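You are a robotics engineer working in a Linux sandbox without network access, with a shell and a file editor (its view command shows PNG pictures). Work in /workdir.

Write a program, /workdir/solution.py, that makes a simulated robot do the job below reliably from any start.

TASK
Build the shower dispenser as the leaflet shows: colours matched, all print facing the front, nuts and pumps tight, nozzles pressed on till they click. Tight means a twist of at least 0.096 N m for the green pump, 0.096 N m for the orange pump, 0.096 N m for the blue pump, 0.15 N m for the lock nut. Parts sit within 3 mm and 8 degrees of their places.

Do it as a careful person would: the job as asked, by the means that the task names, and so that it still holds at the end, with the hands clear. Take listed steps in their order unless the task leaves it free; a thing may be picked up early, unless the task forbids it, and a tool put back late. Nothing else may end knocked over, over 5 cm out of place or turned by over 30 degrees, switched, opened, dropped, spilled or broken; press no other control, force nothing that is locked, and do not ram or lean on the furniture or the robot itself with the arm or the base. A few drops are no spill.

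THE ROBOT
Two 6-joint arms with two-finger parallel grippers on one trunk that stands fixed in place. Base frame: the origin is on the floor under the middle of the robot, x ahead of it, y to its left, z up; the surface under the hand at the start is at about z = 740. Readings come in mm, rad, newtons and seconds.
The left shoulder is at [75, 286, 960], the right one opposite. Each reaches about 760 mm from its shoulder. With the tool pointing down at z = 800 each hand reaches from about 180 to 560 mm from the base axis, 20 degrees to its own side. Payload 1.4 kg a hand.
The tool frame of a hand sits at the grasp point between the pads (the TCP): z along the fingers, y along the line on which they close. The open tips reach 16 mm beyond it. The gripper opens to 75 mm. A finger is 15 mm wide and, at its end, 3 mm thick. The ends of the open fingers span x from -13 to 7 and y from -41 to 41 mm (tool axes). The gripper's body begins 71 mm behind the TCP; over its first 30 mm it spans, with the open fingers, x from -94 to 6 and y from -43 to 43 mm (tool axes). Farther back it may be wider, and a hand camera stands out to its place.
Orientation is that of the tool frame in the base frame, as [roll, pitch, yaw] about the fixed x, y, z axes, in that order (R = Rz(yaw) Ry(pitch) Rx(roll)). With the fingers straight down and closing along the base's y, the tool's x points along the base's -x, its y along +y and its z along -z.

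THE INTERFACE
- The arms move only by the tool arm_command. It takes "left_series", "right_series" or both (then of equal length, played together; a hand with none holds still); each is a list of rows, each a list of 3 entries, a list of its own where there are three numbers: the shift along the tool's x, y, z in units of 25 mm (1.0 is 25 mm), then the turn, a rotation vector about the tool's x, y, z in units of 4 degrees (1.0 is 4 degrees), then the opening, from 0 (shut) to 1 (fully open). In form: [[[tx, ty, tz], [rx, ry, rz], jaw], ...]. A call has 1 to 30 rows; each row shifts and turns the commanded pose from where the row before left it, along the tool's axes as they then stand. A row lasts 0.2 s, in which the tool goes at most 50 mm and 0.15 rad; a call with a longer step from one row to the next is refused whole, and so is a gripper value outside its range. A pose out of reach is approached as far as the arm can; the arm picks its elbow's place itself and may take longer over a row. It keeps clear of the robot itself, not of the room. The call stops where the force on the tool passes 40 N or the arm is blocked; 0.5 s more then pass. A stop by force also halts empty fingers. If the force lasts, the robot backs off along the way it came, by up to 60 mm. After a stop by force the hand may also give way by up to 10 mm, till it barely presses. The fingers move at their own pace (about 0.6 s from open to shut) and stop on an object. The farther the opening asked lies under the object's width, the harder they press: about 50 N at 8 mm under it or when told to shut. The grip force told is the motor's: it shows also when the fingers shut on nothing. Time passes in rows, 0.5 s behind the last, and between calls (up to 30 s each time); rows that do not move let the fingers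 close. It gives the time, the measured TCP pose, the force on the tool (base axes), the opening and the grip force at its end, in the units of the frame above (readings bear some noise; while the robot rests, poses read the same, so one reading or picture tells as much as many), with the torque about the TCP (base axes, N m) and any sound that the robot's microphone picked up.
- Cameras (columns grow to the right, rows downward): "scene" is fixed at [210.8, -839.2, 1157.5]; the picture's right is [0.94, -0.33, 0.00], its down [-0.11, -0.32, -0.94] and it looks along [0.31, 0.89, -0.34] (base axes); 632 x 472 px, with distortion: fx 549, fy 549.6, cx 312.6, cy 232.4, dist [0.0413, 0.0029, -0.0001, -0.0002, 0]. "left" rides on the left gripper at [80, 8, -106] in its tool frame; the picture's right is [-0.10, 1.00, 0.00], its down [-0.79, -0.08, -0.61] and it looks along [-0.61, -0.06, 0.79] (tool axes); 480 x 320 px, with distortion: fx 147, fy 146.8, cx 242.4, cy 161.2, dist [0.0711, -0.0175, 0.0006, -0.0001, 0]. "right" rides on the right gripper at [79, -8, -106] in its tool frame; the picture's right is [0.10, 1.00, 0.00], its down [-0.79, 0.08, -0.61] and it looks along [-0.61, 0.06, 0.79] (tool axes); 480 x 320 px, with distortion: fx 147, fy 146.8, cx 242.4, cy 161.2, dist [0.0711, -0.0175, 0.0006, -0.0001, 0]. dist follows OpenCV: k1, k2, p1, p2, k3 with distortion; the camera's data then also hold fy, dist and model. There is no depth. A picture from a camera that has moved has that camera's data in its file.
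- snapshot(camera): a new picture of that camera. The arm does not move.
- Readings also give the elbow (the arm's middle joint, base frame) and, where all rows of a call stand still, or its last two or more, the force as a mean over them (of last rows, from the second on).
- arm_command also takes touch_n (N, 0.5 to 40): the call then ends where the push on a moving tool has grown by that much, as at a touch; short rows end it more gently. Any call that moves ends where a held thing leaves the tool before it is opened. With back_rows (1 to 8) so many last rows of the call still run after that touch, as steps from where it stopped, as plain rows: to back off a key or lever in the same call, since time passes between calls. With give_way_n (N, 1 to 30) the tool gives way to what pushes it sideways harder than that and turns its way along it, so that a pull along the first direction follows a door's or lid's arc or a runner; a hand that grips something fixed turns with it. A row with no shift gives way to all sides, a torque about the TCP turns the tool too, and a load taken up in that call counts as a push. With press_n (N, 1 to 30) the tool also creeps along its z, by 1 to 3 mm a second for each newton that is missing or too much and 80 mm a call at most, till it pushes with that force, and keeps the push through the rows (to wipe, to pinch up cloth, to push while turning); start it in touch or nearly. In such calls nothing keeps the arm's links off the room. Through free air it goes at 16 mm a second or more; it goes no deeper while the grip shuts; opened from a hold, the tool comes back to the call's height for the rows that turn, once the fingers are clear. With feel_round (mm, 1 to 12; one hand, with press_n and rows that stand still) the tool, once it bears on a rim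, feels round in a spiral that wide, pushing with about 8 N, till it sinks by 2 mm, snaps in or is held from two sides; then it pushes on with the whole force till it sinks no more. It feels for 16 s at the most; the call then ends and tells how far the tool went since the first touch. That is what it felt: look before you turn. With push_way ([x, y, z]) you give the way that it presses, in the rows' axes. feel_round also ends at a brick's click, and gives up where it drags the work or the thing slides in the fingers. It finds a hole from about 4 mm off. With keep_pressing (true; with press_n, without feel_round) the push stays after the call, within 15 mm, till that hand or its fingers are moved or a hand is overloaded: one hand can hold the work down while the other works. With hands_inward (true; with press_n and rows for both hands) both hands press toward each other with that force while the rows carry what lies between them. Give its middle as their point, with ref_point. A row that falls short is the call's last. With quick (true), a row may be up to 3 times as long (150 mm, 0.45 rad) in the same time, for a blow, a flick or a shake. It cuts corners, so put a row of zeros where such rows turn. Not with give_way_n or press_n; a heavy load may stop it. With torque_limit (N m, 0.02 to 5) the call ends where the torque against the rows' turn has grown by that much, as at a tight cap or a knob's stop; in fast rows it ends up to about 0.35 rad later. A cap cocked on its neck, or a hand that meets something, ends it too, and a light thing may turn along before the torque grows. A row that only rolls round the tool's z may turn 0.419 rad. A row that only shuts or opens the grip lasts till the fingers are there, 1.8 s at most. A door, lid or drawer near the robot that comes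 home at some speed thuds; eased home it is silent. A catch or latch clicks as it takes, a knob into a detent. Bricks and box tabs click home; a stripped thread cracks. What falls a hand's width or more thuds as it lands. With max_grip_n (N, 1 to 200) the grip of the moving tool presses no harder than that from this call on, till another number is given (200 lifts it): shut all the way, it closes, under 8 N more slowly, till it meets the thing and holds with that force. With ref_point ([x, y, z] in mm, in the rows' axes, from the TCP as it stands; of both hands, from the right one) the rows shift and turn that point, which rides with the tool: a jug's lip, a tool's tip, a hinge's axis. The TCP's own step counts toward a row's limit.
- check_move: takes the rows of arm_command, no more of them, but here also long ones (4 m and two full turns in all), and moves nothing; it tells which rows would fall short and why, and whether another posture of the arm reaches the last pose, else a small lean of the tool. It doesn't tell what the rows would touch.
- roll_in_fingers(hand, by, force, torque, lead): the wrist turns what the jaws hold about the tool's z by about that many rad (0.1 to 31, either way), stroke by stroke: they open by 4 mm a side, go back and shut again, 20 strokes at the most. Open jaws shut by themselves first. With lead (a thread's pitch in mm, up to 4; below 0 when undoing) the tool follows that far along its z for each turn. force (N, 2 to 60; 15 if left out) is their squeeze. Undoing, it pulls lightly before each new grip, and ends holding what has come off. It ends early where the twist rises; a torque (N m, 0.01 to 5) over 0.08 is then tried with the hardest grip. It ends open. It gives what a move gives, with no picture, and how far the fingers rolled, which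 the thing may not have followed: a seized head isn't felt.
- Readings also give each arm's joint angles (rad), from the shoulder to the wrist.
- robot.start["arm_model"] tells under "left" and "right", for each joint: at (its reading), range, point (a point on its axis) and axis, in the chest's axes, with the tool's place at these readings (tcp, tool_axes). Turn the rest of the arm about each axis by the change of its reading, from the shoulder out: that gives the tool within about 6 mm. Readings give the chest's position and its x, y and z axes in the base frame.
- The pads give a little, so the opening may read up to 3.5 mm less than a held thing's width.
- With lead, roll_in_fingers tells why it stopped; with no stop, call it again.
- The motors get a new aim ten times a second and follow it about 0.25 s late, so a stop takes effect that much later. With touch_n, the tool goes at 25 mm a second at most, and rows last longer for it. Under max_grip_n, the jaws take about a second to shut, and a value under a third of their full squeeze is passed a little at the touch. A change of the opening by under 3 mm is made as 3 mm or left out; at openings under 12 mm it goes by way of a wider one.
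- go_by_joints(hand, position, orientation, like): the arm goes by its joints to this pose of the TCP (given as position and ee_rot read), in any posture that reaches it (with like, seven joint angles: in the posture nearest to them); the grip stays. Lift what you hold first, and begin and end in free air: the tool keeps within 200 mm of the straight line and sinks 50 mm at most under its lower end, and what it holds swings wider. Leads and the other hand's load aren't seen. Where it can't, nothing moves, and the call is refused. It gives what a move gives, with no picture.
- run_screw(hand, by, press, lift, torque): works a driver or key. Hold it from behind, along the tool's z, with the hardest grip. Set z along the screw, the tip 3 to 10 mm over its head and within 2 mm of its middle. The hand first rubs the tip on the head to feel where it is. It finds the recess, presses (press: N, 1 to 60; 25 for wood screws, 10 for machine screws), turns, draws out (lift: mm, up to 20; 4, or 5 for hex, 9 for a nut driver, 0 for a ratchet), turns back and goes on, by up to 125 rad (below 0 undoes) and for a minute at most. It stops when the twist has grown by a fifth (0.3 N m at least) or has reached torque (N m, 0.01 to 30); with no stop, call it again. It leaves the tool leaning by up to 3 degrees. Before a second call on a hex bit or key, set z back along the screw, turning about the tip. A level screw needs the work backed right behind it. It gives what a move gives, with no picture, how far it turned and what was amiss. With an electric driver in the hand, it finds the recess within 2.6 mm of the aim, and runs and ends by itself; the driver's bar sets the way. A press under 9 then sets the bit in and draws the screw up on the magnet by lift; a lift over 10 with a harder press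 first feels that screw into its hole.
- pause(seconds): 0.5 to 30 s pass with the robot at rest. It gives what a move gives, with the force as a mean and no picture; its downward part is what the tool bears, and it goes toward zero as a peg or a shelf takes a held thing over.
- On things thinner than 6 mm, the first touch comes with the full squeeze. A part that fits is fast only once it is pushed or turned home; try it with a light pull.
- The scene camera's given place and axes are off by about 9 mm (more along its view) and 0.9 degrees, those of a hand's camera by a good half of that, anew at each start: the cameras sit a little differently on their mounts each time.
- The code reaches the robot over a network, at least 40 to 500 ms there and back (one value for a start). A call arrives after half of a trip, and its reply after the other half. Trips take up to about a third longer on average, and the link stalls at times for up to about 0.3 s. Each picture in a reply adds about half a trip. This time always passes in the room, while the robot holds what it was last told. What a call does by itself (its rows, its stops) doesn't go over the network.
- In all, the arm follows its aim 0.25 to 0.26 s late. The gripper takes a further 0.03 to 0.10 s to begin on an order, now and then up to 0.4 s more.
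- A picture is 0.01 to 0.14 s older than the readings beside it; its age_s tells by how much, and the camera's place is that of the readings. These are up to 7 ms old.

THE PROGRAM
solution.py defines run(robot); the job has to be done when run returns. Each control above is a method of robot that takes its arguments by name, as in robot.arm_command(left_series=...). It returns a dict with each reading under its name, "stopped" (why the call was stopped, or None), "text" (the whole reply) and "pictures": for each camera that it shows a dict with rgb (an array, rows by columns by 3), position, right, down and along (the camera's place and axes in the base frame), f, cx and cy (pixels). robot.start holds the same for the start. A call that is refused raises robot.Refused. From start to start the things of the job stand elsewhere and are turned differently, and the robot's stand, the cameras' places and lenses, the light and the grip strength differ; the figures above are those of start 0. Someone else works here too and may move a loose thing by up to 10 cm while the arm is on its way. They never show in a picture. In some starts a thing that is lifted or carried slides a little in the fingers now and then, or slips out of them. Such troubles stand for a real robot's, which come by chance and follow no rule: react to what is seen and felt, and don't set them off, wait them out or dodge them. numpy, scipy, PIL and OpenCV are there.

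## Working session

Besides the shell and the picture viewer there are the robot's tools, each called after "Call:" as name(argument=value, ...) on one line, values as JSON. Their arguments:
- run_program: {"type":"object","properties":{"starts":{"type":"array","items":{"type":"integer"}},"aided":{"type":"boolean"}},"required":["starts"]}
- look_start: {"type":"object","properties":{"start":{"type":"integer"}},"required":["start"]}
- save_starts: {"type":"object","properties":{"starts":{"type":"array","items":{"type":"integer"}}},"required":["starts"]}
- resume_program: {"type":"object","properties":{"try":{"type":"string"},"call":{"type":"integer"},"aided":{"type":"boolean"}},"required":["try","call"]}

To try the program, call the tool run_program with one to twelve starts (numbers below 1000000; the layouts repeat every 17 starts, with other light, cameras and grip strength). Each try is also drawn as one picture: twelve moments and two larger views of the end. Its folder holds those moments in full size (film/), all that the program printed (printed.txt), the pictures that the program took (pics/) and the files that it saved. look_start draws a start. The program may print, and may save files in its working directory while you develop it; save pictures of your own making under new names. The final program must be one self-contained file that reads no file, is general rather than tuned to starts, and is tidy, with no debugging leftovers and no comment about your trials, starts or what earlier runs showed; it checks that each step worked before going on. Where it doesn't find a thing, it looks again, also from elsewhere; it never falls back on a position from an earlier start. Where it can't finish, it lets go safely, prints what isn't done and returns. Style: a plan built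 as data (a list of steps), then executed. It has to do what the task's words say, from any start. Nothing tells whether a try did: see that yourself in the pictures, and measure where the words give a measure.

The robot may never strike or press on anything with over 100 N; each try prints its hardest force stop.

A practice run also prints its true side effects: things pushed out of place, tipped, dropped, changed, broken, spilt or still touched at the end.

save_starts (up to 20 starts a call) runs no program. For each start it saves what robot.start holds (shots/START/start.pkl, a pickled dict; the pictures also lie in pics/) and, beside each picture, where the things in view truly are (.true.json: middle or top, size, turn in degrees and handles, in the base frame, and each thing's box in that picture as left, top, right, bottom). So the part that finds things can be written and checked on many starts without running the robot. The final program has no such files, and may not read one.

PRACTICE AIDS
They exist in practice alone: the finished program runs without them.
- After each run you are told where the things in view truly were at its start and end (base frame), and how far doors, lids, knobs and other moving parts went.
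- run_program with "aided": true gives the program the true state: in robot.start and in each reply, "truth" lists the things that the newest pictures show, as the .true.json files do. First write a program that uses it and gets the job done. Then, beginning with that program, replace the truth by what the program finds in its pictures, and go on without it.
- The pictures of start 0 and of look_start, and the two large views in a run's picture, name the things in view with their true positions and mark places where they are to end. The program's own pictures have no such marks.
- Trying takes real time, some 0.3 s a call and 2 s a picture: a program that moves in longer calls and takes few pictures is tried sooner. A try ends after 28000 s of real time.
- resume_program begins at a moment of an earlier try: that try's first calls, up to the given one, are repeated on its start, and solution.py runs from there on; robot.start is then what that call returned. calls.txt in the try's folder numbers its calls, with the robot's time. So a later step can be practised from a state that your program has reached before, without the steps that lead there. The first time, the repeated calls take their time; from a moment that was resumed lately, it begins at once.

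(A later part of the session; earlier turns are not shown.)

Call:
run_program(starts=[86,103,120,137,154,171,188,205,222,239,256,273], aided=true)

```text
start 86: the program ran to its end; ended at 54 s after 33 calls; force stops 0; side effects: none; picture: runs/024_start86/film.png
truly, at the start (base frame, mm): dispenser stand middle [417.0, -165.0, 806.0], turned -76.0 degrees; green flask middle [554.0, -209.0, 805.0], turned 7.0 degrees; green nameplate middle [350.0, 55.0, 758.0], turned -90.0 degrees; orange flask middle [240.0, 94.0, 805.0], turned 19.0 degrees; orange nameplate middle [350.0, 205.0, 758.0], turned -90.0 degrees; blue flask middle [527.0, 4.0, 805.0], turned -170.0 degrees; blue nameplate middle [350.0, 130.0, 758.0], turned -90.0 degrees; lock bar middle [275.0, -150.0, 753.0], turned -90.0 degrees; green pump middle [505.0, -475.0, 817.0], turned -90.0 degrees; green nozzle middle [304.0, -366.0, 749.0], turned -94.0 degrees; orange pump middle [505.0, -365.0, 817.0], turned -90.0 degrees; orange nozzle middle [387.0, -435.0, 749.0], turned -98.0 degrees; blue pump middle [505.0, -420.0, 817.0], turned -90.0 degrees; blue nozzle middle [384.0, -343.0, 749.0], turned -86.0 degrees; lock nut middle [283.0, -305.0, 748.0], turned -117.0 degrees; lock nut middle [230.0, -377.0, 748.0], turned -113.0 degrees
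truly, at the end (base frame, mm): dispenser stand middle [417.0, -165.0, 806.0], turned -76.0 degrees; green flask middle [554.0, -209.0, 805.0], turned 7.0 degrees; green nameplate middle [350.0, 55.0, 758.0], turned -90.0 degrees; orange flask middle [240.0, 94.0, 805.0], turned 19.0 degrees; orange nameplate middle [350.0, 205.0, 758.0], turned -90.0 degrees; blue flask middle [527.0, 4.0, 805.0], turned -170.0 degrees; blue nameplate middle [350.0, 130.0, 758.0], turned -90.0 degrees; lock bar middle [275.0, -150.0, 753.0], turned -90.0 degrees; green pump middle [505.0, -475.0, 817.0], turned -90.0 degrees; green nozzle middle [304.0, -366.0, 749.0], turned -94.0 degrees; orange pump middle [505.0, -365.0, 817.0], turned -90.0 degrees; orange nozzle middle [387.0, -435.0, 749.0], turned -98.0 degrees; blue pump middle [505.0, -420.0, 817.0], turned -90.0 degrees; blue nozzle middle [384.0, -343.0, 749.0], turned -86.0 degrees; lock nut middle [283.0, -305.0, 748.0], turned -117.0 degrees; lock nut middle [230.0, -377.0, 748.0], turned -113.0 degrees

start 103: the program ran to its end; ended at 55 s after 33 calls; force stops 0; side effects: none; picture: runs/024_start103/film.png
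truly, at the start (base frame, mm): dispenser stand middle [417.0, -165.0, 806.0], turned -76.0 degrees; green flask middle [554.0, -209.0, 805.0], turned 7.0 degrees; green nameplate middle [350.0, 55.0, 758.0], turned -90.0 degrees; orange flask middle [240.0, 94.0, 805.0], turned 19.0 degrees; orange nameplate middle [350.0, 205.0, 758.0], turned -90.0 degrees; blue flask middle [527.0, 4.0, 805.0], turned -170.0 degrees; blue nameplate middle [350.0, 130.0, 758.0], turned -90.0 degrees; lock bar middle [275.0, -150.0, 753.0], turned -90.0 degrees; green pump middle [505.0, -475.0, 817.0], turned -90.0 degrees; green nozzle middle [304.0, -366.0, 749.0], turned -94.0 degrees; orange pump middle [505.0, -365.0, 817.0], turned -90.0 degrees; orange nozzle middle [387.0, -435.0, 749.0], turned -98.0 degrees; blue pump middle [505.0, -420.0, 817.0], turned -90.0 degrees; blue nozzle middle [384.0, -343.0, 749.0], turned -86.0 degrees; lock nut middle [283.0, -305.0, 748.0], turned -117.0 degrees; lock nut middle [230.0, -377.0, 748.0], turned -113.0 degrees
truly, at the end (base frame, mm): dispenser stand middle [417.0, -165.0, 806.0], turned -76.0 degrees; green flask middle [554.0, -209.0, 805.0], turned 7.0 degrees; green nameplate middle [350.0, 55.0, 758.0], turned -90.0 degrees; orange flask middle [240.0, 94.0, 805.0], turned 19.0 degrees; orange nameplate middle [350.0, 205.0, 758.0], turned -90.0 degrees; blue flask middle [527.0, 4.0, 805.0], turned -170.0 degrees; blue nameplate middle [350.0, 130.0, 758.0], turned -90.0 degrees; lock bar middle [275.0, -150.0, 753.0], turned -90.0 degrees; green pump middle [505.0, -475.0, 817.0], turned -90.0 degrees; green nozzle middle [304.0, -366.0, 749.0], turned -94.0 degrees; orange pump middle [505.0, -365.0, 817.0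], turned -90.0 degrees; orange nozzle middle [387.0, -435.0, 749.0], turned -98.0 degrees; blue pump middle [505.0, -420.0, 817.0], turned -90.0 degrees; blue nozzle middle [384.0, -343.0, 749.0], turned -86.0 degrees; lock nut middle [283.0, -305.0, 748.0], turned -117.0 degrees; lock nut middle [230.0, -377.0, 748.0], turned -113.0 degrees

start 120: the program ran to its end; ended at 56 s after 33 calls; force stops 0; side effects: none; picture: runs/024_start120/film.png
truly, at the start (base frame, mm): dispenser stand middle [417.0, -165.0, 806.0], turned -76.0 degrees; green flask middle [554.0, -209.0, 805.0], turned 7.0 degrees; green nameplate middle [350.0, 55.0, 758.0], turned -90.0 degrees; orange flask middle [240.0, 94.0, 805.0], turned 19.0 degrees; orange nameplate middle [350.0, 205.0, 758.0], turned -90.0 degrees; blue flask middle [527.0, 4.0, 805.0], turned -170.0 degrees; blue nameplate middle [350.0, 130.0, 758.0], turned -90.0 degrees; lock bar middle [275.0, -150.0, 753.0], turned -90.0 degrees; green pump middle [505.0, -475.0, 817.0], turned -90.0 degrees; green nozzle middle [304.0, -366.0, 749.0], turned -94.0 degrees; orange pump middle [505.0, -365.0, 817.0], turned -90.0 degrees; orange nozzle middle [387.0, -435.0, 749.0], turned -98.0 degrees; blue pump middle [505.0, -420.0, 817.0], turned -90.0 degrees; blue nozzle middle [384.0, -343.0, 749.0], turned -86.0 degrees; lock nut middle [283.0, -305.0, 748.0], turned -117.0 degrees; lock nut middle [230.0, -377.0, 748.0], turned -113.0 degrees
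truly, at the end (base frame, mm): dispenser stand middle [417.0, -165.0, 806.0], turned -76.0 degrees; green flask middle [554.0, -209.0, 805.0], turned 7.0 degrees; green nameplate middle [350.0, 55.0, 758.0], turned -90.0 degrees; orange flask middle [240.0, 94.0, 805.0], turned 19.0 degrees; orange nameplate middle [350.0, 205.0, 758.0], turned -90.0 degrees; blue flask middle [527.0, 4.0, 805.0], turned -170.0 degrees; blue nameplate middle [350.0, 130.0, 758.0], turned -90.0 degrees; lock bar middle [275.0, -150.0, 753.0], turned -90.0 degrees; green pump middle [505.0, -475.0, 817.0], turned -90.0 degrees; green nozzle middle [304.0, -366.0, 749.0], turned -94.0 degrees; orange pump middle [505.0, -365.0, 817.0], turned -90.0 degrees; orange nozzle middle [387.0, -435.0, 749.0], turned -98.0 degrees; blue pump middle [505.0, -420.0, 817.0], turned -90.0 degrees; blue nozzle middle [384.0, -343.0, 749.0], turned -86.0 degrees; lock nut middle [283.0, -305.0, 748.0], turned -117.0 degrees; lock nut middle [230.0, -377.0, 748.0], turned -113.0 degrees

start 137: the program ran to its end; ended at 544 s after 260 calls; force stops 0; side effects: none; picture: runs/024_start137/film.png
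truly, at the start (base frame, mm): dispenser stand middle [417.0, -165.0, 806.0], turned -76.0 degrees; green flask middle [554.0, -209.0, 805.0], turned 7.0 degrees; green nameplate middle [350.0, 55.0, 758.0], turned -90.0 degrees; orange flask middle [240.0, 94.0, 805.0], turned 19.0 degrees; orange nameplate middle [350.0, 205.0, 758.0], turned -90.0 degrees; blue flask middle [527.0, 4.0, 805.0], turned -170.0 degrees; blue nameplate middle [350.0, 130.0, 758.0], turned -90.0 degrees; lock bar middle [275.0, -150.0, 753.0], turned -90.0 degrees; green pump middle [505.0, -475.0, 817.0], turned -90.0 degrees; green nozzle middle [304.0, -366.0, 749.0], turned -94.0 degrees; orange pump middle [505.0, -365.0, 817.0], turned -90.0 degrees; orange nozzle middle [387.0, -435.0, 749.0], turned -98.0 degrees; blue pump middle [505.0, -420.0, 817.0], turned -90.0 degrees; blue nozzle middle [384.0, -343.0, 749.0], turned -86.0 degrees; lock nut middle [283.0, -305.0, 748.0], turned -117.0 degrees; lock nut middle [230.0, -377.0, 748.0], turned -113.0 degrees
truly, at the end (base frame, mm): dispenser stand middle [409.0, -166.0, 806.0], turned -76.0 degrees; green flask middle [554.0, -209.0, 805.0], turned 7.0 degrees; green nameplate middle [377.0, 2.0, 754.0], turned -93.0 degrees; orange flask middle [240.0, 94.0, 805.0], turned 19.0 degrees; orange nameplate middle [350.0, 205.0, 758.0], turned -90.0 degrees; blue flask middle [527.0, 4.0, 805.0], turned -170.0 degrees; blue nameplate middle [350.0, 130.0, 758.0], turned -90.0 degrees; lock bar middle [275.0, -150.0, 753.0], turned -90.0 degrees; green pump middle [505.0, -475.0, 817.0], turned -90.0 degrees; green nozzle middle [304.0, -366.0, 749.0], turned -94.0 degrees; orange pump middle [505.0, -365.0, 817.0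], turned -90.0 degrees; orange nozzle middle [387.0, -435.0, 749.0], turned -98.0 degrees; blue pump middle [505.0, -420.0, 817.0], turned -90.0 degrees; blue nozzle middle [384.0, -343.0, 749.0], turned -86.0 degrees; lock nut middle [283.0, -305.0, 748.0], turned -117.0 degrees; lock nut middle [230.0, -377.0, 748.0], turned -113.0 degrees

start 154: the program ran to its end; ended at 610 s after 278 calls; force stops 0; side effects: hk lock is still touched; picture: runs/024_start154/film.png
truly, at the start (base frame, mm): dispenser stand middle [417.0, -165.0, 806.0], turned -76.0 degrees; green flask middle [554.0, -209.0, 805.0], turned 7.0 degrees; green nameplate middle [350.0, 55.0, 758.0], turned -90.0 degrees; orange flask middle [240.0, 94.0, 805.0], turned 19.0 degrees; orange nameplate middle [350.0, 205.0, 758.0], turned -90.0 degrees; blue flask middle [527.0, 4.0, 805.0], turned -170.0 degrees; blue nameplate middle [350.0, 130.0, 758.0], turned -90.0 degrees; lock bar middle [275.0, -150.0, 753.0], turned -90.0 degrees; green pump middle [505.0, -475.0, 817.0], turned -90.0 degrees; green nozzle middle [304.0, -366.0, 749.0], turned -94.0 degrees; orange pump middle [505.0, -365.0, 817.0], turned -90.0 degrees; orange nozzle middle [387.0, -435.0, 749.0], turned -98.0 degrees; blue pump middle [505.0, -420.0, 817.0], turned -90.0 degrees; blue nozzle middle [384.0, -343.0, 749.0], turned -86.0 degrees; lock nut middle [283.0, -305.0, 748.0], turned -117.0 degrees; lock nut middle [230.0, -377.0, 748.0], turned -113.0 degrees
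truly, at the end (base frame, mm): dispenser stand middle [417.0, -165.0, 806.0], turned -76.0 degrees; green flask middle [409.0, -103.0, 811.0], turned -76.0 degrees; orange flask middle [425.0, -163.0, 811.0], turned -75.0 degrees; orange nameplate middle [350.0, 205.0, 758.0], turned -90.0 degrees; blue flask middle [440.0, -224.0, 811.0], turned -76.0 degrees; lock bar middle [424.0, -162.0, 896.0], turned -76.0 degrees; green pump middle [505.0, -475.0, 817.0], turned -90.0 degrees; green nozzle middle [304.0, -366.0, 749.0], turned -94.0 degrees; orange pump middle [505.0, -365.0, 817.0], turned -90.0 degrees; orange nozzle middle [387.0, -435.0, 749.0], turned -98.0 degrees; blue pump middle [505.0, -420.0, 817.0], turned -90.0 degrees; blue nozzle middle [384.0, -343.0, 749.0], turned -86.0 degrees; lock nut middle [283.0, -305.0, 748.0], turned -117.0 degrees; lock nut middle [230.0, -377.0, 748.0], turned -113.0 degrees; leaflet middle [731.0, -213.0, 873.0], turned -94.0 degrees
crash

start 171: the program ran to its end; ended at 243 s after 117 calls; force stops 0; side effects: hk lock is still touched; picture: runs/024_start171/film.png
truly, at the start (base frame, mm): dispenser stand middle [417.0, -165.0, 806.0], turned -76.0 degrees; green flask middle [554.0, -209.0, 805.0], turned 7.0 degrees; green nameplate middle [350.0, 55.0, 758.0], turned -90.0 degrees; orange flask middle [240.0, 94.0, 805.0], turned 19.0 degrees; orange nameplate middle [350.0, 205.0, 758.0], turned -90.0 degrees; blue flask middle [527.0, 4.0, 805.0], turned -170.0 degrees; blue nameplate middle [350.0, 130.0, 758.0], turned -90.0 degrees; lock bar middle [275.0, -150.0, 753.0], turned -90.0 degrees; green pump middle [505.0, -475.0, 817.0], turned -90.0 degrees; green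 nozzle middle [304.0, -366.0, 749.0], turned -94.0 degrees; orange pump middle [505.0, -365.0, 817.0], turned -90.0 degrees; orange nozzle middle [387.0, -435.0, 749.0], turned -98.0 degrees; blue pump middle [505.0, -420.0, 817.0], turned -90.0 degrees; blue nozzle middle [384.0, -343.0, 749.0], turned -86.0 degrees; lock nut middle [283.0, -305.0, 748.0], turned -117.0 degrees; lock nut middle [230.0, -377.0, 748.0], turned -113.0 degrees
truly, at the end (base frame, mm): dispenser stand middle [417.0, -165.0, 806.0], turned -76.0 degrees; green flask middle [409.0, -103.0, 811.0], turned -76.0 degrees; green nameplate middle [350.0, 55.0, 758.0], turned -90.0 degrees; orange flask middle [425.0, -163.0, 811.0], turned -75.0 degrees; orange nameplate middle [350.0, 205.0, 758.0], turned -90.0 degrees; blue flask middle [440.0, -223.0, 811.0], turned -75.0 degrees; blue nameplate middle [350.0, 130.0, 758.0], turned -90.0 degrees; lock bar middle [274.0, -150.0, 797.0], turned -90.0 degrees; green pump middle [505.0, -475.0, 817.0], turned -90.0 degrees; orange pump middle [505.0, -365.0, 817.0], turned -90.0 degrees; blue pump middle [505.0, -420.0, 817.0], turned -90.0 degrees; lock nut middle [230.0, -377.0, 748.0], turned -113.0 degrees

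start 188: the program ran to its end; ended at 635 s after 268 calls; force stops 0; side effects: none; picture: runs/024_start188/film.png
truly, at the start (base frame, mm): dispenser stand middle [417.0, -165.0, 806.0], turned -76.0 degrees; green flask middle [554.0, -209.0, 805.0], turned 7.0 degrees; green nameplate middle [350.0, 55.0, 758.0], turned -90.0 degrees; orange flask middle [240.0, 94.0, 805.0], turned 19.0 degrees; orange nameplate middle [350.0, 205.0, 758.0], turned -90.0 degrees; blue flask middle [527.0, 4.0, 805.0], turned -170.0 degrees; blue nameplate middle [350.0, 130.0, 758.0], turned -90.0 degrees; lock bar middle [275.0, -150.0, 753.0], turned -90.0 degrees; green pump middle [505.0, -475.0, 817.0], turned -90.0 degrees; green nozzle middle [304.0, -366.0, 749.0], turned -94.0 degrees; orange pump middle [505.0, -365.0, 817.0], turned -90.0 degrees; orange nozzle middle [387.0, -435.0, 749.0], turned -98.0 degrees; blue pump middle [505.0, -420.0, 817.0], turned -90.0 degrees; blue nozzle middle [384.0, -343.0, 749.0], turned -86.0 degrees; lock nut middle [283.0, -305.0, 748.0], turned -117.0 degrees; lock nut middle [230.0, -377.0, 748.0], turned -113.0 degrees
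truly, at the end (base frame, mm): dispenser stand middle [397.0, -158.0, 812.0], turned -58.0 degrees; green flask middle [579.0, -194.0, 763.0], turned -167.0 degrees; green nameplate middle [350.0, 55.0, 758.0], turned -90.0 degrees; orange flask middle [240.0, 94.0, 805.0], turned 19.0 degrees; orange nameplate middle [350.0, 205.0, 758.0], turned -90.0 degrees; blue flask middle [527.0, 4.0, 805.0], turned -170.0 degrees; blue nameplate middle [350.0, 130.0, 758.0], turned -90.0 degrees; lock bar middle [275.0, -124.0, 753.0], turned -108.0 degrees; green pump middle [505.0, -475.0, 817.0], turned -90.0 degrees; green nozzle middle [304.0, -366.0, 749.0], turned -94.0 degrees; orange pump middle [505.0, -365.0, 817.0], turned -90.0 degrees; orange nozzle middle [387.0, -435.0, 749.0], turned -98.0 degrees; blue pump middle [505.0, -420.0, 817.0], turned -90.0 degrees; blue nozzle middle [384.0, -343.0, 749.0], turned -86.0 degrees; lock nut middle [283.0, -305.0, 748.0], turned -117.0 degrees; lock nut middle [357.0, -58.0, 879.0], turned -13.0 degrees

start 205: the program ran to its end; ended at 554 s after 268 calls; force stops 0; side effects: none; picture: runs/024_start205/film.png
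truly, at the start (base frame, mm): dispenser stand middle [417.0, -165.0, 806.0], turned -76.0 degrees; green flask middle [554.0, -209.0, 805.0], turned 7.0 degrees; green nameplate middle [350.0, 55.0, 758.0], turned -90.0 degrees; orange flask middle [240.0, 94.0, 805.0], turned 19.0 degrees; orange nameplate middle [350.0, 205.0, 758.0], turned -90.0 degrees; blue flask middle [527.0, 4.0, 805.0], turned -170.0 degrees; blue nameplate middle [350.0, 130.0, 758.0], turned -90.0 degrees; lock bar middle [275.0, -150.0, 753.0], turned -90.0 degrees; green pump middle [505.0, -475.0, 817.0], turned -90.0 degrees; green nozzle middle [304.0, -366.0, 749.0], turned -94.0 degrees; orange pump middle [505.0, -365.0, 817.0], turned -90.0 degrees; orange nozzle middle [387.0, -435.0, 749.0], turned -98.0 degrees; blue pump middle [505.0, -420.0, 817.0], turned -90.0 degrees; blue nozzle middle [384.0, -343.0, 749.0], turned -86.0 degrees; lock nut middle [283.0, -305.0, 748.0], turned -117.0 degrees; lock nut middle [230.0, -377.0, 748.0], turned -113.0 degrees
truly, at the end (base frame, mm): dispenser stand middle [391.0, -164.0, 806.0], turned -66.0 degrees; green flask middle [554.0, -209.0, 805.0], turned 7.0 degrees; green nameplate middle [350.0, 55.0, 758.0], turned -90.0 degrees; orange flask middle [240.0, 94.0, 805.0], turned 19.0 degrees; orange nameplate middle [350.0, 205.0, 758.0], turned -90.0 degrees; blue flask middle [527.0, 4.0, 805.0], turned -170.0 degrees; blue nameplate middle [350.0, 130.0, 758.0], turned -90.0 degrees; lock bar middle [275.0, -150.0, 753.0], turned -90.0 degrees; green pump middle [505.0, -475.0, 817.0], turned -90.0 degrees; green nozzle middle [304.0, -366.0, 749.0], turned -94.0 degrees; orange pump middle [505.0, -365.0, 817.0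], turned -90.0 degrees; orange nozzle middle [387.0, -435.0, 749.0], turned -98.0 degrees; blue pump middle [505.0, -420.0, 817.0], turned -90.0 degrees; blue nozzle middle [384.0, -343.0, 749.0], turned -86.0 degrees; lock nut middle [345.0, -280.0, 748.0], turned -48.0 degrees; lock nut middle [230.0, -377.0, 748.0], turned -113.0 degrees

start 222: the program ran to its end; ended at 454 s after 239 calls; force stops 0; side effects: none; picture: runs/024_start222/film.png
truly, at the start (base frame, mm): dispenser stand middle [417.0, -165.0, 806.0], turned -76.0 degrees; green flask middle [554.0, -209.0, 805.0], turned 7.0 degrees; green nameplate middle [350.0, 55.0, 758.0], turned -90.0 degrees; orange flask middle [240.0, 94.0, 805.0], turned 19.0 degrees; orange nameplate middle [350.0, 205.0, 758.0], turned -90.0 degrees; blue flask middle [527.0, 4.0, 805.0], turned -170.0 degrees; blue nameplate middle [350.0, 130.0, 758.0], turned -90.0 degrees; lock bar middle [275.0, -150.0, 753.0], turned -90.0 degrees; green pump middle [505.0, -475.0, 817.0], turned -90.0 degrees; green nozzle middle [304.0, -366.0, 749.0], turned -94.0 degrees; orange pump middle [505.0, -365.0, 817.0], turned -90.0 degrees; orange nozzle middle [387.0, -435.0, 749.0], turned -98.0 degrees; blue pump middle [505.0, -420.0, 817.0], turned -90.0 degrees; blue nozzle middle [384.0, -343.0, 749.0], turned -86.0 degrees; lock nut middle [283.0, -305.0, 748.0], turned -117.0 degrees; lock nut middle [230.0, -377.0, 748.0], turned -113.0 degrees
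truly, at the end (base frame, mm): dispenser stand middle [417.0, -165.0, 806.0], turned -76.0 degrees; green flask middle [554.0, -209.0, 805.0], turned 7.0 degrees; green nameplate middle [322.0, 90.0, 749.0], turned -1.0 degrees; orange flask middle [240.0, 94.0, 805.0], turned 19.0 degrees; orange nameplate middle [429.0, 20.0, 742.0], turned -68.0 degrees; blue flask middle [527.0, 4.0, 805.0], turned -170.0 degrees; blue nameplate middle [423.0, 186.0, 742.0], turned -81.0 degrees; lock bar middle [275.0, -150.0, 753.0], turned -90.0 degrees; green pump middle [505.0, -475.0, 817.0], turned -90.0 degrees; green nozzle middle [304.0, -366.0, 749.0], turned -94.0 degrees; orange pump middle [505.0, -365.0, 817.0], turned -90.0 degrees; orange nozzle middle [387.0, -435.0, 749.0], turned -98.0 degrees; blue pump middle [505.0, -420.0, 817.0], turned -90.0 degrees; blue nozzle middle [384.0, -343.0, 749.0], turned -86.0 degrees; lock nut middle [283.0, -305.0, 748.0], turned -117.0 degrees; lock nut middle [230.0, -377.0, 748.0], turned -113.0 degrees

start 239: the program ran to its end; ended at 563 s after 275 calls; force stops 0; side effects: none; picture: runs/024_start239/film.png
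truly, at the start (base frame, mm): dispenser stand middle [417.0, -165.0, 806.0], turned -76.0 degrees; green flask middle [554.0, -209.0, 805.0], turned 7.0 degrees; green nameplate middle [350.0, 55.0, 758.0], turned -90.0 degrees; orange flask middle [240.0, 94.0, 805.0], turned 19.0 degrees; orange nameplate middle [350.0, 205.0, 758.0], turned -90.0 degrees; blue flask middle [527.0, 4.0, 805.0], turned -170.0 degrees; blue nameplate middle [350.0, 130.0, 758.0], turned -90.0 degrees; lock bar middle [275.0, -150.0, 753.0], turned -90.0 degrees; green pump middle [505.0, -475.0, 817.0], turned -90.0 degrees; green nozzle middle [304.0, -366.0, 749.0], turned -94.0 degrees; orange pump middle [505.0, -365.0, 817.0], turned -90.0 degrees; orange nozzle middle [387.0, -435.0, 749.0], turned -98.0 degrees; blue pump middle [505.0, -420.0, 817.0], turned -90.0 degrees; blue nozzle middle [384.0, -343.0, 749.0], turned -86.0 degrees; lock nut middle [283.0, -305.0, 748.0], turned -117.0 degrees; lock nut middle [230.0, -377.0, 748.0], turned -113.0 degrees
truly, at the end (base frame, mm): dispenser stand middle [417.0, -165.0, 806.0], turned -76.0 degrees; green flask middle [554.0, -209.0, 805.0], turned 7.0 degrees; green nameplate middle [350.0, 55.0, 758.0], turned -90.0 degrees; orange flask middle [240.0, 94.0, 805.0], turned 19.0 degrees; blue flask middle [527.0, 4.0, 805.0], turned -170.0 degrees; blue nameplate middle [350.0, 130.0, 758.0], turned -90.0 degrees; lock bar middle [275.0, -150.0, 753.0], turned -90.0 degrees; green pump middle [505.0, -475.0, 817.0], turned -90.0 degrees; green nozzle middle [390.0, 58.0, 749.0], turned 45.0 degrees; orange pump middle [505.0, -365.0, 817.0], turned -90.0 degrees; blue pump middle [505.0, -420.0, 817.0], turned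 -90.0 degrees; blue nozzle middle [543.0, 131.0, 748.0], turned 93.0 degrees; lock nut middle [477.0, 51.0, 748.0], turned 77.0 degrees; lock nut middle [377.0, 87.0, 751.0], turned 33.0 degrees; leaflet middle [731.0, -213.0, 873.0], turned -94.0 degrees

start 256: the program ran to its end; ended at 287 s after 120 calls; force stops 0; side effects: hk pump blue is still touched; picture: runs/024_start256/film.png
truly, at the start (base frame, mm): dispenser stand middle [417.0, -165.0, 806.0], turned -76.0 degrees; green flask middle [554.0, -209.0, 805.0], turned 7.0 degrees; green nameplate middle [350.0, 55.0, 758.0], turned -90.0 degrees; orange flask middle [240.0, 94.0, 805.0], turned 19.0 degrees; orange nameplate middle [350.0, 205.0, 758.0], turned -90.0 degrees; blue flask middle [527.0, 4.0, 805.0], turned -170.0 degrees; blue nameplate middle [350.0, 130.0, 758.0], turned -90.0 degrees; lock bar middle [275.0, -150.0, 753.0], turned -90.0 degrees; green pump middle [505.0, -475.0, 817.0], turned -90.0 degrees; green nozzle middle [304.0, -366.0, 749.0], turned -94.0 degrees; orange pump middle [505.0, -365.0, 817.0], turned -90.0 degrees; orange nozzle middle [387.0, -435.0, 749.0], turned -98.0 degrees; blue pump middle [505.0, -420.0, 817.0], turned -90.0 degrees; blue nozzle middle [384.0, -343.0, 749.0], turned -86.0 degrees; lock nut middle [283.0, -305.0, 748.0], turned -117.0 degrees; lock nut middle [230.0, -377.0, 748.0], turned -113.0 degrees
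truly, at the end (base frame, mm): dispenser stand middle [417.0, -165.0, 806.0], turned -76.0 degrees; green flask middle [426.0, 0.0, 766.0], turned -47.0 degrees; green nameplate middle [350.0, 55.0, 758.0], turned -90.0 degrees; orange flask middle [471.0, 178.0, 763.0], turned 114.0 degrees; orange nameplate middle [350.0, 205.0, 758.0], turned -90.0 degrees; blue flask middle [527.0, 4.0, 805.0], turned -170.0 degrees; blue nameplate middle [350.0, 130.0, 758.0], turned -90.0 degrees; lock bar middle [275.0, -150.0, 753.0], turned -90.0 degrees; green pump middle [516.0, -103.0, 755.0], turned -136.0 degrees; green nozzle middle [304.0, -366.0, 749.0], turned -94.0 degrees; orange pump middle [421.0, 66.0, 807.0], turned -70.0 degrees; orange nozzle middle [387.0, -435.0, 749.0], turned -98.0 degrees; blue pump middle [505.0, -420.0, 926.0], turned -90.0 degrees; blue nozzle middle [384.0, -343.0, 749.0], turned -86.0 degrees; lock nut middle [283.0, -305.0, 748.0], turned -117.0 degrees; lock nut middle [230.0, -377.0, 748.0], turned -113.0 degrees
crash

start 273: the program ran to its end; ended at 594 s after 321 calls; force stops 0; side effects: hk lock nut on the floor; picture: runs/024_start273/film.png
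truly, at the start (base frame, mm): dispenser stand middle [417.0, -165.0, 806.0], turned -76.0 degrees; green flask middle [554.0, -209.0, 805.0], turned 7.0 degrees; green nameplate middle [350.0, 55.0, 758.0], turned -90.0 degrees; orange flask middle [240.0, 94.0, 805.0], turned 19.0 degrees; orange nameplate middle [350.0, 205.0, 758.0], turned -90.0 degrees; blue flask middle [527.0, 4.0, 805.0], turned -170.0 degrees; blue nameplate middle [350.0, 130.0, 758.0], turned -90.0 degrees; lock bar middle [275.0, -150.0, 753.0], turned -90.0 degrees; green pump middle [505.0, -475.0, 817.0], turned -90.0 degrees; green nozzle middle [304.0, -366.0, 749.0], turned -94.0 degrees; orange pump middle [505.0, -365.0, 817.0], turned -90.0 degrees; orange nozzle middle [387.0, -435.0, 749.0], turned -98.0 degrees; blue pump middle [505.0, -420.0, 817.0], turned -90.0 degrees; blue nozzle middle [384.0, -343.0, 749.0], turned -86.0 degrees; lock nut middle [283.0, -305.0, 748.0], turned -117.0 degrees; lock nut middle [230.0, -377.0, 748.0], turned -113.0 degrees
truly, at the end (base frame, mm): dispenser stand middle [417.0, -165.0, 806.0], turned -76.0 degrees; green flask middle [409.0, -103.0, 811.0], turned -75.0 degrees; green nameplate middle [368.0, -197.0, 745.0], turned -72.0 degrees; orange flask middle [424.0, -163.0, 811.0], turned -76.0 degrees; orange nameplate middle [202.0, -128.0, 742.0], turned -54.0 degrees; blue flask middle [440.0, -224.0, 811.0], turned -75.0 degrees; blue nameplate middle [398.0, -344.0, 742.0], turned -175.0 degrees; lock bar middle [425.0, -163.0, 856.0], turned -76.0 degrees; green pump middle [505.0, -475.0, 817.0], turned -90.0 degrees; green nozzle middle [304.0, -366.0, 749.0], turned -94.0 degrees; orange pump middle [505.0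, -365.0, 817.0], turned -90.0 degrees; orange nozzle middle [387.0, -435.0, 749.0], turned -98.0 degrees; blue pump middle [505.0, -420.0, 817.0], turned -90.0 degrees; blue nozzle middle [394.0, -377.0, 749.0], turned -71.0 degrees; lock nut middle [283.0, -305.0, 748.0], turned -117.0 degrees; leaflet middle [731.0, -213.0, 873.0], turned -94.0 degrees
green flask, attempt 1: the green flask did not go all the way down
green flask, attempt 2: the green flask has swung in the fingers
orange flask, attempt 1: the orange flask is not seen in its place
```

```bash
cd /workdir; for s in 86 103 120 137 154 171 188 205 222 239 256 273; do echo == $s; grep -E "TRIAL|TOUCH|DROP|FOUND|TROUBLE|Error|Traceback" runs/024_start$s/log.txt | cut -c1-200; done
```

```text
== 86
[33|54] TROUBLE no grasp takes the green nameplate to its place
[33|54] TROUBLE no grasp takes the green nameplate to its place
[33|54] TROUBLE no grasp takes the green nameplate to its place
[33|54] TROUBLE no grasp takes the green nameplate to its place
[33|54] TROUBLE no grasp takes the green nameplate to its place
== 103
[33|55] TROUBLE no grasp takes the orange nameplate to its place
[33|55] TROUBLE no grasp takes the orange nameplate to its place
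[33|55] TROUBLE no grasp takes the orange nameplate to its place
[33|55] TROUBLE no grasp takes the orange nameplate to its place
[33|55] TROUBLE no grasp takes the orange nameplate to its place
== 120
[33|56] TROUBLE no grasp takes the blue nameplate to its place
[33|56] TROUBLE no grasp takes the blue nameplate to its place
[33|56] TROUBLE no grasp takes the blue nameplate to its place
[33|56] TROUBLE no grasp takes the blue nameplate to its place
[33|56] TROUBLE no grasp takes the blue nameplate to its place
== 137
[50|116] TRIAL 3 [0.9,0.5] [0.6,-2.2,-4.4]  6s true[-60.9,-33.3,25]y1t1 err[-0.5,-1,-0.3]
[59|134] TRIAL 4 [0.1,1] [1.2,2.9,-1.3]  6s true[-60.1,-34.5,29]y1t2 err[-0.9,0.5,-0.9]
[69|152] TRIAL 5 [0.3,-0.9] [1.4,0.3,-4.8,-4.7]  7s true[-60.7,-33.4,25]y-1t3 err[-0.4,-1.4,-0.2]
[79|169] TRIAL 0 [-0.9,-0.5] [0.7,-7.2,-7.1]  7s true[-64.5,-23.1,22]y-1t7 err[-0.3,-0.6,-0.2]
[88|186] TRIAL 1 [0.8,0.6] [1.2,-1.3,-5.5]  6s true[-60.7,-33.4,24]y-1t3 err[-0.8,-0.7,-0.3]
[95|201] TRIAL 2 [-0.9,0.4] [0.8,-2.4,-0.7]  6s true[-60.7,-33.4,29]y-1t2 err[-0.6,-0.6,-0.9]
[104|218] TRIAL 3 [-2,0.3] [0.7,0.2,-0.1]  6s true[-64.1,-30.5,30]y-1t3 err[-0.6,-0.5,-0.1]
[111|233] TRIAL 4 [1.1,1.7] [0.7,1.4,0.1]  6s true[-61.9,-30,30]y-1t2 err[0.8,-0.2,-0.2]
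[119|248] TRIAL 5 [-0.2,-2] [3.2,2.9,0.4,0.1]  7s true[-63.8,-29.5,30]y-1t2 err[0.5,0,-0.2]
[129|277] TRIAL 0 [1.5,1.3] [0.4,-10.8,-9.1]  20s true[-64.4,-24.1,20]y-1t9 err[0,1.3,0.7]
[138|295] TRIAL 1 [-1.5,1.3] [0.8,0.5,-0.3]  6s true[-63.5,-28.5,30]y-1t0 err[0.5,-0.2,-0.2]
[147|312] TRIAL 2 [-2,-0.2] [0.8,-0.4,-0.1]  6s true[-66.3,-30.9,30]y-2t1 err[0.6,-0.2,-0]
[156|329] TRIAL 3 [-0.9,0.4] [0.5,0.2,0.3]  6s true[-63.3,-27.6,30]y-2t1 err[0.3,-0.5,-0.1]
[165|346] TRIAL 4 [-0.9,-0.5] [0.2,0.9,-0.4]  6s true[-64.3,-31.4,30]y-2t1 err[0.9,-0.5,-0.2]
[173|361] TRIAL 5 [-0.1,-1] [2.7,2.5,0.1,-0.3]  7s true[-62.8,-29.7,30]y-2t0 err[0.7,0.1,-0.3]
[183|390] TRIAL 0 [1,-0.3] [-2.5,-10.6,-9.3]  20s true[-63.2,-33.6,20]y0t5 err[-1.6,-2.6,-0.1]
[192|408] TRIAL 1 [-0.2,1] [1.3,0.4,-0]  6s true[-61.1,-29,30]y0t1 err[0.3,-1.1,-0.4]
[199|422] TRIAL 2 [-0.6,-0.8] [0.7,-2.3,-4.9]  6s true[-61.8,-33,24]y-1t2 err[0.2,-2.7,0.2]
[206|437] TRIAL 3 [-0.7,-1.9] [1.1,0.4,0.3]  6s true[-64.5,-31.3,30]y-1t2 err[-0,-2.6,0]
[215|454] TRIAL 4 [-0.5,1.9] [0.3,1.4,0.2]  6s true[-57.7,-24.8,30]y-1t3 err[-1.8,-3,-0.2]
[225|472] TRIAL 5 [2,0] [-0.8,-0.2,0.1,-0.2]  7s true[-61.3,-31.1,30]y0t3 err[-0.1,-1.9,-0.2]
[233|496] TRIAL 0 [2,-0.3] [1.6,-9,-6.5]  17s true[-77.4,-25,22]y1t8 err[-0.3,-1.9,-0.4]
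[242|513] TRIAL 1 [-0.6,1.9] [1.5,0.4,-0]  6s true[-62.3,-26.7,30]y-2t5 err[0,-1.1,-0.2]
[251|531] TRIAL 2 [-0.8,1.8] [0.8,0.6,0.5]  6s true[-62.6,-27.7,30]y-2t5 err[-0.5,-1.1,-0]
== 154
[138|283] TRIAL 4 [0.9,-0.4] [-1.7,0.4,-3.8]  6s true[0.7,7,130]y0t0 err[0.3,0.1,0.4]
[148|313] TRIAL 0 [-1,-0.1] [-0.1,-17.4,-16.5]  20s true[-1,8.5,117]y0t1 err[0.2,0.8,0.1]
[157|331] TRIAL 1 [1,-0.2] [-2.3,-1.9,-5.7]  6s true[-0.5,6.3,127]y0t1 err[0.2,0.8,0.9]
[166|350] TRIAL 2 [0.9,0.5] [1.7,-3.8,-5.8]  6s true[0.7,7,127]y0t1 err[0.5,0.9,1.2]
[173|365] TRIAL 3 [-0.8,-0.6] [-0.4,-3,-6.5]  6s true[-1.5,6.5,127]y1t1 err[1.3,1.2,0.4]
[180|380] TRIAL 4 [-1.4,1.4] [1.2,-1.5,-6.6]  6s true[-1.2,7.5,127]y1t2 err[0.9,0.8,0.4]
[190|411] TRIAL 0 [0.6,-1.9] [0.3,-17.5,-16.7]  21s true[-1.2,7.5,117]y1t0 err[0.9,0.5,-0.1]
[199|429] TRIAL 1 [0.9,1.8] [-0.9,-3.5,-9]  6s true[0.7,7,124]y1t2 err[0.8,0.2,0.9]
[208|447] TRIAL 2 [1.4,-1.4] [-2.3,-5.2,-5.4]  6s true[1,8,128]y1t1 err[0.4,0.5,0.6]
[215|462] TRIAL 3 [-1.9,-0.5] [1,-1.3,-6.1]  6s true[-0.5,6.3,127]y0t1 err[0.1,1.2,0.8]
[224|480] TRIAL 4 [0.8,-0.6] [0.1,1.2,-3.6]  6s true[-0.2,7.3,130]y1t1 err[0.3,0.5,0.1]
[234|510] TRIAL 0 [-1,0.1] [5,4.2,4.7]  19s true[0.7,7,138]y2t3 err[1,1.2,1.1]
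[243|527] TRIAL 1 [-0.9,0.4] [3.6,-5,-5]  6s true[-1.2,7.5,128]y1t2 err[-0.1,0.1,0.5]
[252|545] TRIAL 2 [0.2,-1] [-2.2,-5,-9.2]  6s true[0.7,7,124]y0t1 err[-0.2,0.3,0.6]
[261|564] TRIAL 3 [1,-0.1] [-2.2,-3.5,-5.9]  6s true[-0.2,7.3,128]y1t1 err[0.5,0.3,0.5]
[268|579] TRIAL 4 [-1.4,1.5] [-2.4,-1.5,-6.9]  6s true[-1.2,7.5,127]y1t2 err[0.4,1.1,0.2]
[276|607] TRIAL 0 [2,-0.4] [-1.7,-17.4,-16.6]  20s true[-1,8.5,117]y0t2 err[0.3,0.7,0.2]
Traceback (most recent call last):
== 171
[117|243] TROUBLE no grasp takes the bar to its place
[117|243] TROUBLE no grasp takes the bar to its place
[117|243] TROUBLE no grasp takes the bar to its place
[117|243] TROUBLE no grasp takes the bar to its place
[117|243] TROUBLE no grasp takes the bar to its place
== 188
[50|132] TRIAL 1 [-1,-0.2] [-0.4,-4.9,-4.9] side 0.4 -4.6 7s true[-105.3,7.7,135]y93t0 err[-2,0.6,-0.3]
[59|152] TRIAL 2 [-0.6,0.8] [-1.1,-4.9,-4.7] side 0.9 -4.6 7s true[-105.5,6.7,135]y93t0 err[-1.6,1.9,-0.2]
[70|176] TRIAL 3 [-0.7,0.7] [-0.7,1.6,-3.7] side 1.1 -4.5 7s true[-105.5,6.7,135]y92t0 err[-1.3,2.2,0.1]
[81|199] TRIAL 4 [-0.7,0.7] [-2.6,-4.4,-4.7] side 1.7 -2.8 7s true[-105.4,8.6,137]y91t1 err[-1.1,-0.1,-0.3]
[91|231] TRIAL 0 [1,-0.1] [-0.5,-6.1,-5.2] side 0.7 -5.0 20s true[-105.4,8.6,135]y92t0 err[-1.6,1.1,-0.6]
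[102|255] TRIAL 1 [-1.3,-1.5] [-0.5,-5,-5.4] side 0.5 -4.7 7s true[-105.4,8.6,135]y91t0 err[-1.7,1.1,-0.4]
[113|278] TRIAL 2 [-0.9,-1.8] [-5.2,-5.8,-5.9] side 0.4 -5.5 7s true[-105.5,7.2,135]y89t0 err[-2.7,-5.4,-0.6]
[124|302] TRIAL 3 [-1,1.8] [-5.1,-5.8,-5.8] side 0.3 -5.4 7s true[-106.2,8.4,135]y89t0 err[-2.1,-7,-0.7]
[135|325] TRIAL 4 [-0.9,-1.8] [-5.1,-4.9,-5.3] side 0.6 -5.1 7s true[-106.5,7.5,135]y88t0 err[-2.5,-7.5,-0.4]
[147|360] TRIAL 0 [1.4,1.4] [-5.1,-6.4,-5.7] side 0.0 -5.6 20s true[-106.6,8.4,135]y88t0 err[-2.8,-9.3,-0.6]
[158|384] TRIAL 1 [0.9,0.3] [-4.3,-4.3,-4.8] side 0.4 -4.2 7s true[-105.5,7.2,135]y90t0 err[-0.7,2.6,0.6]
[169|407] TRIAL 2 [0.6,-0.8] [-3.7,-3.9,-4] side 0.3 -3.6 7s true[-105.7,8.1,135]y89t0 err[-0.1,1.2,1.5]
[180|431] TRIAL 3 [1,0.1] [-2.7,-3,-3.3] side 0.2 -2.6 7s true[-106.2,8,135]y88t0 err[0.4,1,2.1]
[191|454] TRIAL 4 [1,-0.1] [-2.6,-2.4,-3.1] side 0.0 -2.5 7s true[-106,8.5,135]y87t0 err[0.3,0.6,2.2]
[203|489] TRIAL 0 [0.5,-0.9] [-2.7,-4.2,-3.4] side 0.4 -3.0 20s true[-105.6,8.2,135]y86t0 err[-0,1.2,2]
[214|512] TRIAL 1 [0.4,-2] [-2.2,-2.5,-2.7] side 0.3 -2.5 7s true[-106.6,7.2,135]y85t0 err[1,2.2,1.9]
[225|536] TRIAL 2 [1.9,0.6] [-2.3,-2.7,-2.8] side -0.1 -2.4 7s true[-106.3,8.7,135]y83t0 err[0.5,0.7,2]
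[236|560] TRIAL 3 [0.5,1.9] [-2.6,-2.8,-3.1] side 0.3 -2.4 7s true[-106.5,7.4,135]y82t0 err[0.7,1.9,2]
[247|583] TRIAL 4 [1.2,-1.6] [-2.9,-2.5,-3.3] side 0.2 -2.8 7s true[-105.9,8,135]y82t0 err[-0,1.2,1.8]
[259|618] TRIAL 0 [-1.8,0.8] [-3,-4.3,-4] side 0.2 -3.8 20s true[-106.2,8.9,135]y80t0 err[0.1,1,1.2]
== 205
[52|114] TRIAL 2 [-0.7,-0.7] [-0.4,-4.5,-4.6] side 0.5 -4.2 6s true[-105.5,6.7,135]y67t0 err[-1.1,1.6,0.2]
[63|134] TRIAL 3 [0.8,-0.6] [-0.3,-4.8,-4.9] side 0.4 -4.7 6s true[-105.5,6.7,135]y67t0 err[-0.9,2.1,-0.2]
[74|154] TRIAL 4 [0.2,-1] [0.4,0.2,-2.3] side 0.6 -4.8 6s true[-105.4,8.6,135]y67t0 err[-1.4,0.4,-0.2]
[86|186] TRIAL 0 [0.2,1] [-1,-6,-5.1] side 0.3 -4.8 19s true[-105.4,8.6,135]y67t0 err[-1.6,1.1,-0.6]
[97|207] TRIAL 1 [-0.3,1] [-2.2,-5.1,-5] side 0.7 -5.0 6s true[-105.4,8.6,135]y68t0 err[-1.8,0.9,-0.5]
[106|225] TRIAL 2 [1.4,-1.4] [-1.2,-5.4,-5.5] side 5.1 -0.6 6s true[-104.7,3.2,139]y69t3 err[-0.9,2.4,0]
[117|245] TRIAL 3 [2,0.1] [0.8,-1.5,-1.5] side 6.2 -0.6 6s true[-102.5,3.7,139]y68t4 err[-1.3,2.6,-0.1]
[126|263] TRIAL 4 [0.9,-1.8] [0.7,1.2,-0.5] side 2.2 -3.4 6s true[-105.6,7.6,136]y71t7 err[-0.9,1.4,0.2]
[136|292] TRIAL 0 [0.6,-1.9] [-0.2,-5,-4.2] side 0.4 -4.0 20s true[-105.6,7.6,135]y70t0 err[-1.3,1.7,0.1]
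[147|313] TRIAL 1 [-2,0.4] [-4.4,-4.5,-5] side 0.4 -4.3 6s true[-106.2,8.4,135]y70t0 err[-0.5,1.3,-0]
[158|333] TRIAL 2 [-0.3,0.9] [1.6,-4.9,-4.9] side 0.7 -4.5 6s true[-106.2,8.4,135]y70t0 err[-0.8,1.5,-0.2]
[169|354] TRIAL 3 [-0.2,1] [-5.1,-5.3,-5] side 0.6 -4.8 6s true[-106,7.1,135]y71t0 err[-1.1,2.8,-0.3]
[180|374] TRIAL 4 [-0,1] [-4.8,-4.6,-5.4] side 0.3 -5.1 6s true[-105.8,7.6,135]y70t0 err[-1.2,1.8,-0.3]
[192|406] TRIAL 0 [-0.9,0.3] [-4.6,-6.3,-5.7] side 0.2 -5.2 19s true[-106.6,8.5,135]y69t0 err[-1,-3.6,-0.7]
[203|426] TRIAL 1 [-1,-0] [-5.1,-5,-5.6] side 0.5 -5.2 6s true[-105.9,9.1,135]y70t0 err[-2,-5.2,-0.4]
[214|447] TRIAL 2 [-1.9,-0.7] [-4.8,-5.1,-5.2] side 0.4 -4.9 6s true[-106,7.8,135]y69t0 err[-2.7,-9.2,-0.2]
[225|467] TRIAL 3 [2,-0.1] [-4.6,-4.7,-4.8] side 0.1 -4.4 6s true[-105.6,8.7,135]y70t0 err[-3.2,-10.2,0.1]
[236|488] TRIAL 4 [0.5,-1.9] [-4.2,-3.9,-4.6] side 0.3 -4.2 6s true[-106,7.8,135]y69t0 err[-3.8,-11,0.3]
[248|520] TRIAL 0 [-1.4,-1.4] [-4.3,-5.9,-5.2] side 0.4 -5.0 19s true[-106,7.8,135]y70t0 err[-4.6,-10.2,-0.1]
[259|540] TRIAL 1 [2,-0.1] [0.1,-1.6,-4] side 5.5 -0.4 6s true[-95.6,16.3,140]y70t3 err[-6.2,-10.2,-0.6]
== 222
[41|100] TOUCH 0 pitch 0.5 miss 8.1 model low -0.9 tips,body,cam [-0.8,-0.9,60.3,85.3,135.9]
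[48|111] TOUCH -30 pitch 30.4 miss 10.8 model low 1.8 tips,body,cam [7.4,1.9,9.7,31.3,165.7]
[55|122] TOUCH -36 pitch 36.5 miss 8.6 model low -1.3 tips,body,cam [9.1,2.6,-1.1,19,166.6]
[63|136] TOUCH -42 pitch 41.0 miss 8.7 model low -6.1 tips,body,cam [13.9,6.7,-5.6,13.2,169.6]
[71|150] TOUCH -50 pitch 50.9 miss 12.9 model low -4.3 tips,body,cam [35.1,26.5,-4.2,11.6,183.7]
[78|164] TOUCH 48 pitch 49.4 miss 7.0 model low -1.8 tips,body,cam [-1.6,6.8,115.5,131.7,25.5]
[86|178] TOUCH 54 pitch 55.5 miss 12.5 model low -7.7 tips,body,cam [-0.8,8.2,117.5,131.6,9.3]
[94|192] TOUCH 60 pitch 60.3 miss 9.8 model low -7.0 tips,body,cam [12.5,22,130.9,143.3,9.7]
[102|205] TOUCH 68 pitch 68.3 miss 12.0 model low -4.6 tips,body,cam [36.5,46.7,153.2,162.4,11.4]
[113|224] DROP green nameplate [452.7,148.1,813.2] tilt 9
[125|242] FOUND green nameplate [451.4,103.1,742.2] tilt 89 [0,-2,-1.8,0] true[-249.1,100.3,2]y-13t90 err[-2.4,2.2,1.1]
[134|254] DROP orange nameplate [414.3,15.4,839.3] tilt 13
[144|272] FOUND orange nameplate [427.6,20.5,741.9] tilt 90 [0.9,0,0,-1.4] true[-176.6,56.4,2]y8t90 err[-0.7,1.9,0.4]
[152|286] DROP blue nameplate [371.9,147.3,855.6] tilt 46
[162|302] FOUND blue nameplate [406.3,165.8,741.9] tilt 90 [1.1,0,0,-1.1] true[-322.1,72.1,2]y85t90 err[-1.2,2.6,0.4]
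[171|316] DROP green nameplate [334.1,73.3,829.8] tilt 79
[186|349] FOUND green nameplate [317.8,85.8,746.7] tilt 30 [-0.3,-0.6,-0.5,-0.1] true[-266.5,-31.5,9]y74t90 err[-2.2,0.4,-1.7]
[186|349] TROUBLE orange nameplate cannot take orange nameplate
[197|372] DROP blue nameplate [472.9,160.5,799.5] tilt 139
[205|387] FOUND blue nameplate [494.2,191.5,741.9] tilt 90 [0,-0.8,-0.8,0] true[-324.9,164.5,2]y-109t90 err[-1.4,1.8,0.8]
[216|411] TROUBLE green nameplate the green nameplate is not seen in the fingers
[229|437] DROP blue nameplate [413.2,187.3,790.4] tilt 106
[239|454] FOUND blue nameplate [420.1,186.5,741.9] tilt 90 [0,-1.3,-1.2,0] true[-339.1,90.7,2]y-5t90 err[-1.3,2.5,0.7]
== 239
[48|112] DROP first nut [466.9,176.6,841.2] tilt 58
[59|136] FOUND first nut [371.5,128.4,748] tilt 0 [0.7,0] true[-292.8,28.7,10]y60t12 err[-2.7,2.8,-1.6]
[69|156] DROP green nozzle [428.5,41.2,850.2] tilt 3
[77|167] FOUND green nozzle [401.5,-12,748.9] tilt 180 [0] true[-151.8,23.4,9]y-163t180 err[-1.5,1.9,0.2]
[85|187] DROP second nut [440,107.8,849.5] tilt 49
[96|209] FOUND second nut [460,116.9,745.2] tilt 5 [0.6,0] true[-261,110.4,8]y44t0 err[-1.1,3.6,-2.5]
[105|230] DROP orange nozzle [428.9,183.4,797.6] tilt 49
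[114|251] FOUND orange nozzle [462.8,222.5,748.9] tilt 0 [0] true[-362.9,140,9]y88t0 err[-0.6,3.6,0.2]
[123|273] DROP blue nozzle [451.4,48.2,804.1] tilt 44
[131|288] FOUND blue nozzle [528.7,42,748.9] tilt 0 [0] true[-194.4,167,9]y58t180 err[22.3,-5.3,0.2]
[137|306] TROUBLE first nut the first nut slipped out of the fingers
[150|331] DROP green nozzle [426.5,19.6,844.3] tilt 141
[158|344] FOUND green nozzle [367.6,67,748.9] tilt 180 [0] true[-222.9,27.8,9]y121t0 err[-14.4,-15.8,0.1]
[169|370] DROP second nut [467.2,151.4,855.4] tilt 55
[179|385] FOUND second nut [523.7,203.9,751] tilt 17 [0,0] true[-329.7,194.5,8]y-47t180 err[-0.4,3.3,3.5]
[188|398] DROP orange nozzle [406.6,140.1,822.3] tilt 1
[196|411] FOUND orange nozzle [394,133.5,748.9] tilt 0 [0] true[-293.3,51.5,9]y147t0 err[-1.6,3,0.3]
[205|432] DROP blue nozzle [488.9,79.2,838.9] tilt 13
[213|448] FOUND blue nozzle [541.6,133.3,745.5] tilt 93 [0] true[-256.7,193.9,8]y169t88 err[-0.5,2.9,0.2]
[219|462] TROUBLE first nut cannot take first nut
[219|462] TROUBLE green nozzle cannot take green nozzle
[228|479] DROP second nut [452.7,184.9,803.8] tilt 157
[238|496] FOUND second nut [444.3,218.3,748.1] tilt 180 [0,-0.6] true[-364.8,119.8,8]y-138t180 err[0.8,4.7,0.7]
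[246|508] DROP orange nozzle [475.7,155.5,804.2] tilt 19
[254|522] FOUND orange nozzle [517,151.8,748.9] tilt 0 [0] true[-281.2,174.2,9]y-174t0 err[-0.1,3.8,0.6]
[254|522] TROUBLE blue nozzle cannot take blue nozzle
[263|540] DROP second nut [467.6,94,858] tilt 131
[275|563] FOUND second nut [476.3,53.6,750.3] tilt 90 [0.2,0.2] true[-195.1,110.5,8]y153t180 err[-1.8,3.9,2.9]
== 256
[41|102] DROP green flask [425.5,60.7,819.6] tilt 36
[53|124] FOUND green flask [425.1,-0,764.4] tilt 90 [0,-1,-2,-1] true[-157.9,48.6,26]y29t90 err[-3.7,8.1,-1.3]
[62|144] DROP green pump [490.2,-75.7,798.8] tilt 37
[75|178] FOUND green pump [503.5,-63.4,720.2] tilt 29 [0] true[-36.2,111.1,15]y-60t89 err[-37.8,-2.8,-34]
[83|197] DROP orange flask [482.7,197.4,828.5] tilt 48
[91|211] FOUND orange flask [468.1,179.2,763] tilt 90 [2,-1,0,0] true[-319.7,135.4,23]y-170t90 err[-4.8,5.8,0.6]
[100|233] DROP orange pump [494.4,109.9,802.7] tilt 38
[113|270] FOUND orange pump [433.7,35.4,752.8] tilt 66 [0] true[-223.2,59.8,67]y6t180 err[32.2,7.3,-52]
Traceback (most recent call last):
IndexError: index 0 is out of bounds for axis 0 with size 0
== 273
[68|140] TROUBLE green flask the green flask did not go all the way down ['set_in', 'push_home']
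[94|183] TROUBLE green flask the green flask has swung in the fingers ['set_in', 'bring', 'insert', 'insert', 'line_up', 'correct']
[120|225] TROUBLE orange flask the orange flask is not seen in its place ['set_in', 'leave_seated', 'check_seated']
[215|389] DROP green nameplate [367.4,-102.3,883.6] tilt 16
[227|411] FOUND green nameplate [367.1,-199.2,746.4] tilt 83 [0,-1.6,-1,0] true[19.2,-55.3,5]y4t103 err[0.4,-0.2,1.8]
[237|430] DROP orange nameplate [406.3,-126.4,917.1] tilt 2
[261|477] FOUND orange nameplate [202.3,-129.8,741.9] tilt 90 [-0.2,0,0,-0.5] true[-87.9,-199.7,2]y22t90 err[-1.7,1.9,0.4]
[270|498] DROP blue nameplate [412.5,-170,925.2] tilt 65
[280|519] FOUND blue nameplate [399.1,-346.2,741.9] tilt 90 [0.4,0,0,0] true[169.1,-61.7,2]y-99t90 err[0.3,-0.5,0.7]
[307|563] DROP first nut [403.1,-141.1,893.4] tilt 24
[321|594] FOUND first nut [399.1,-168.2,830] tilt 100 [0.4,0] true[103.4,-163.9,8]y-41t0 err[-106.7,146.8,82.8]
```

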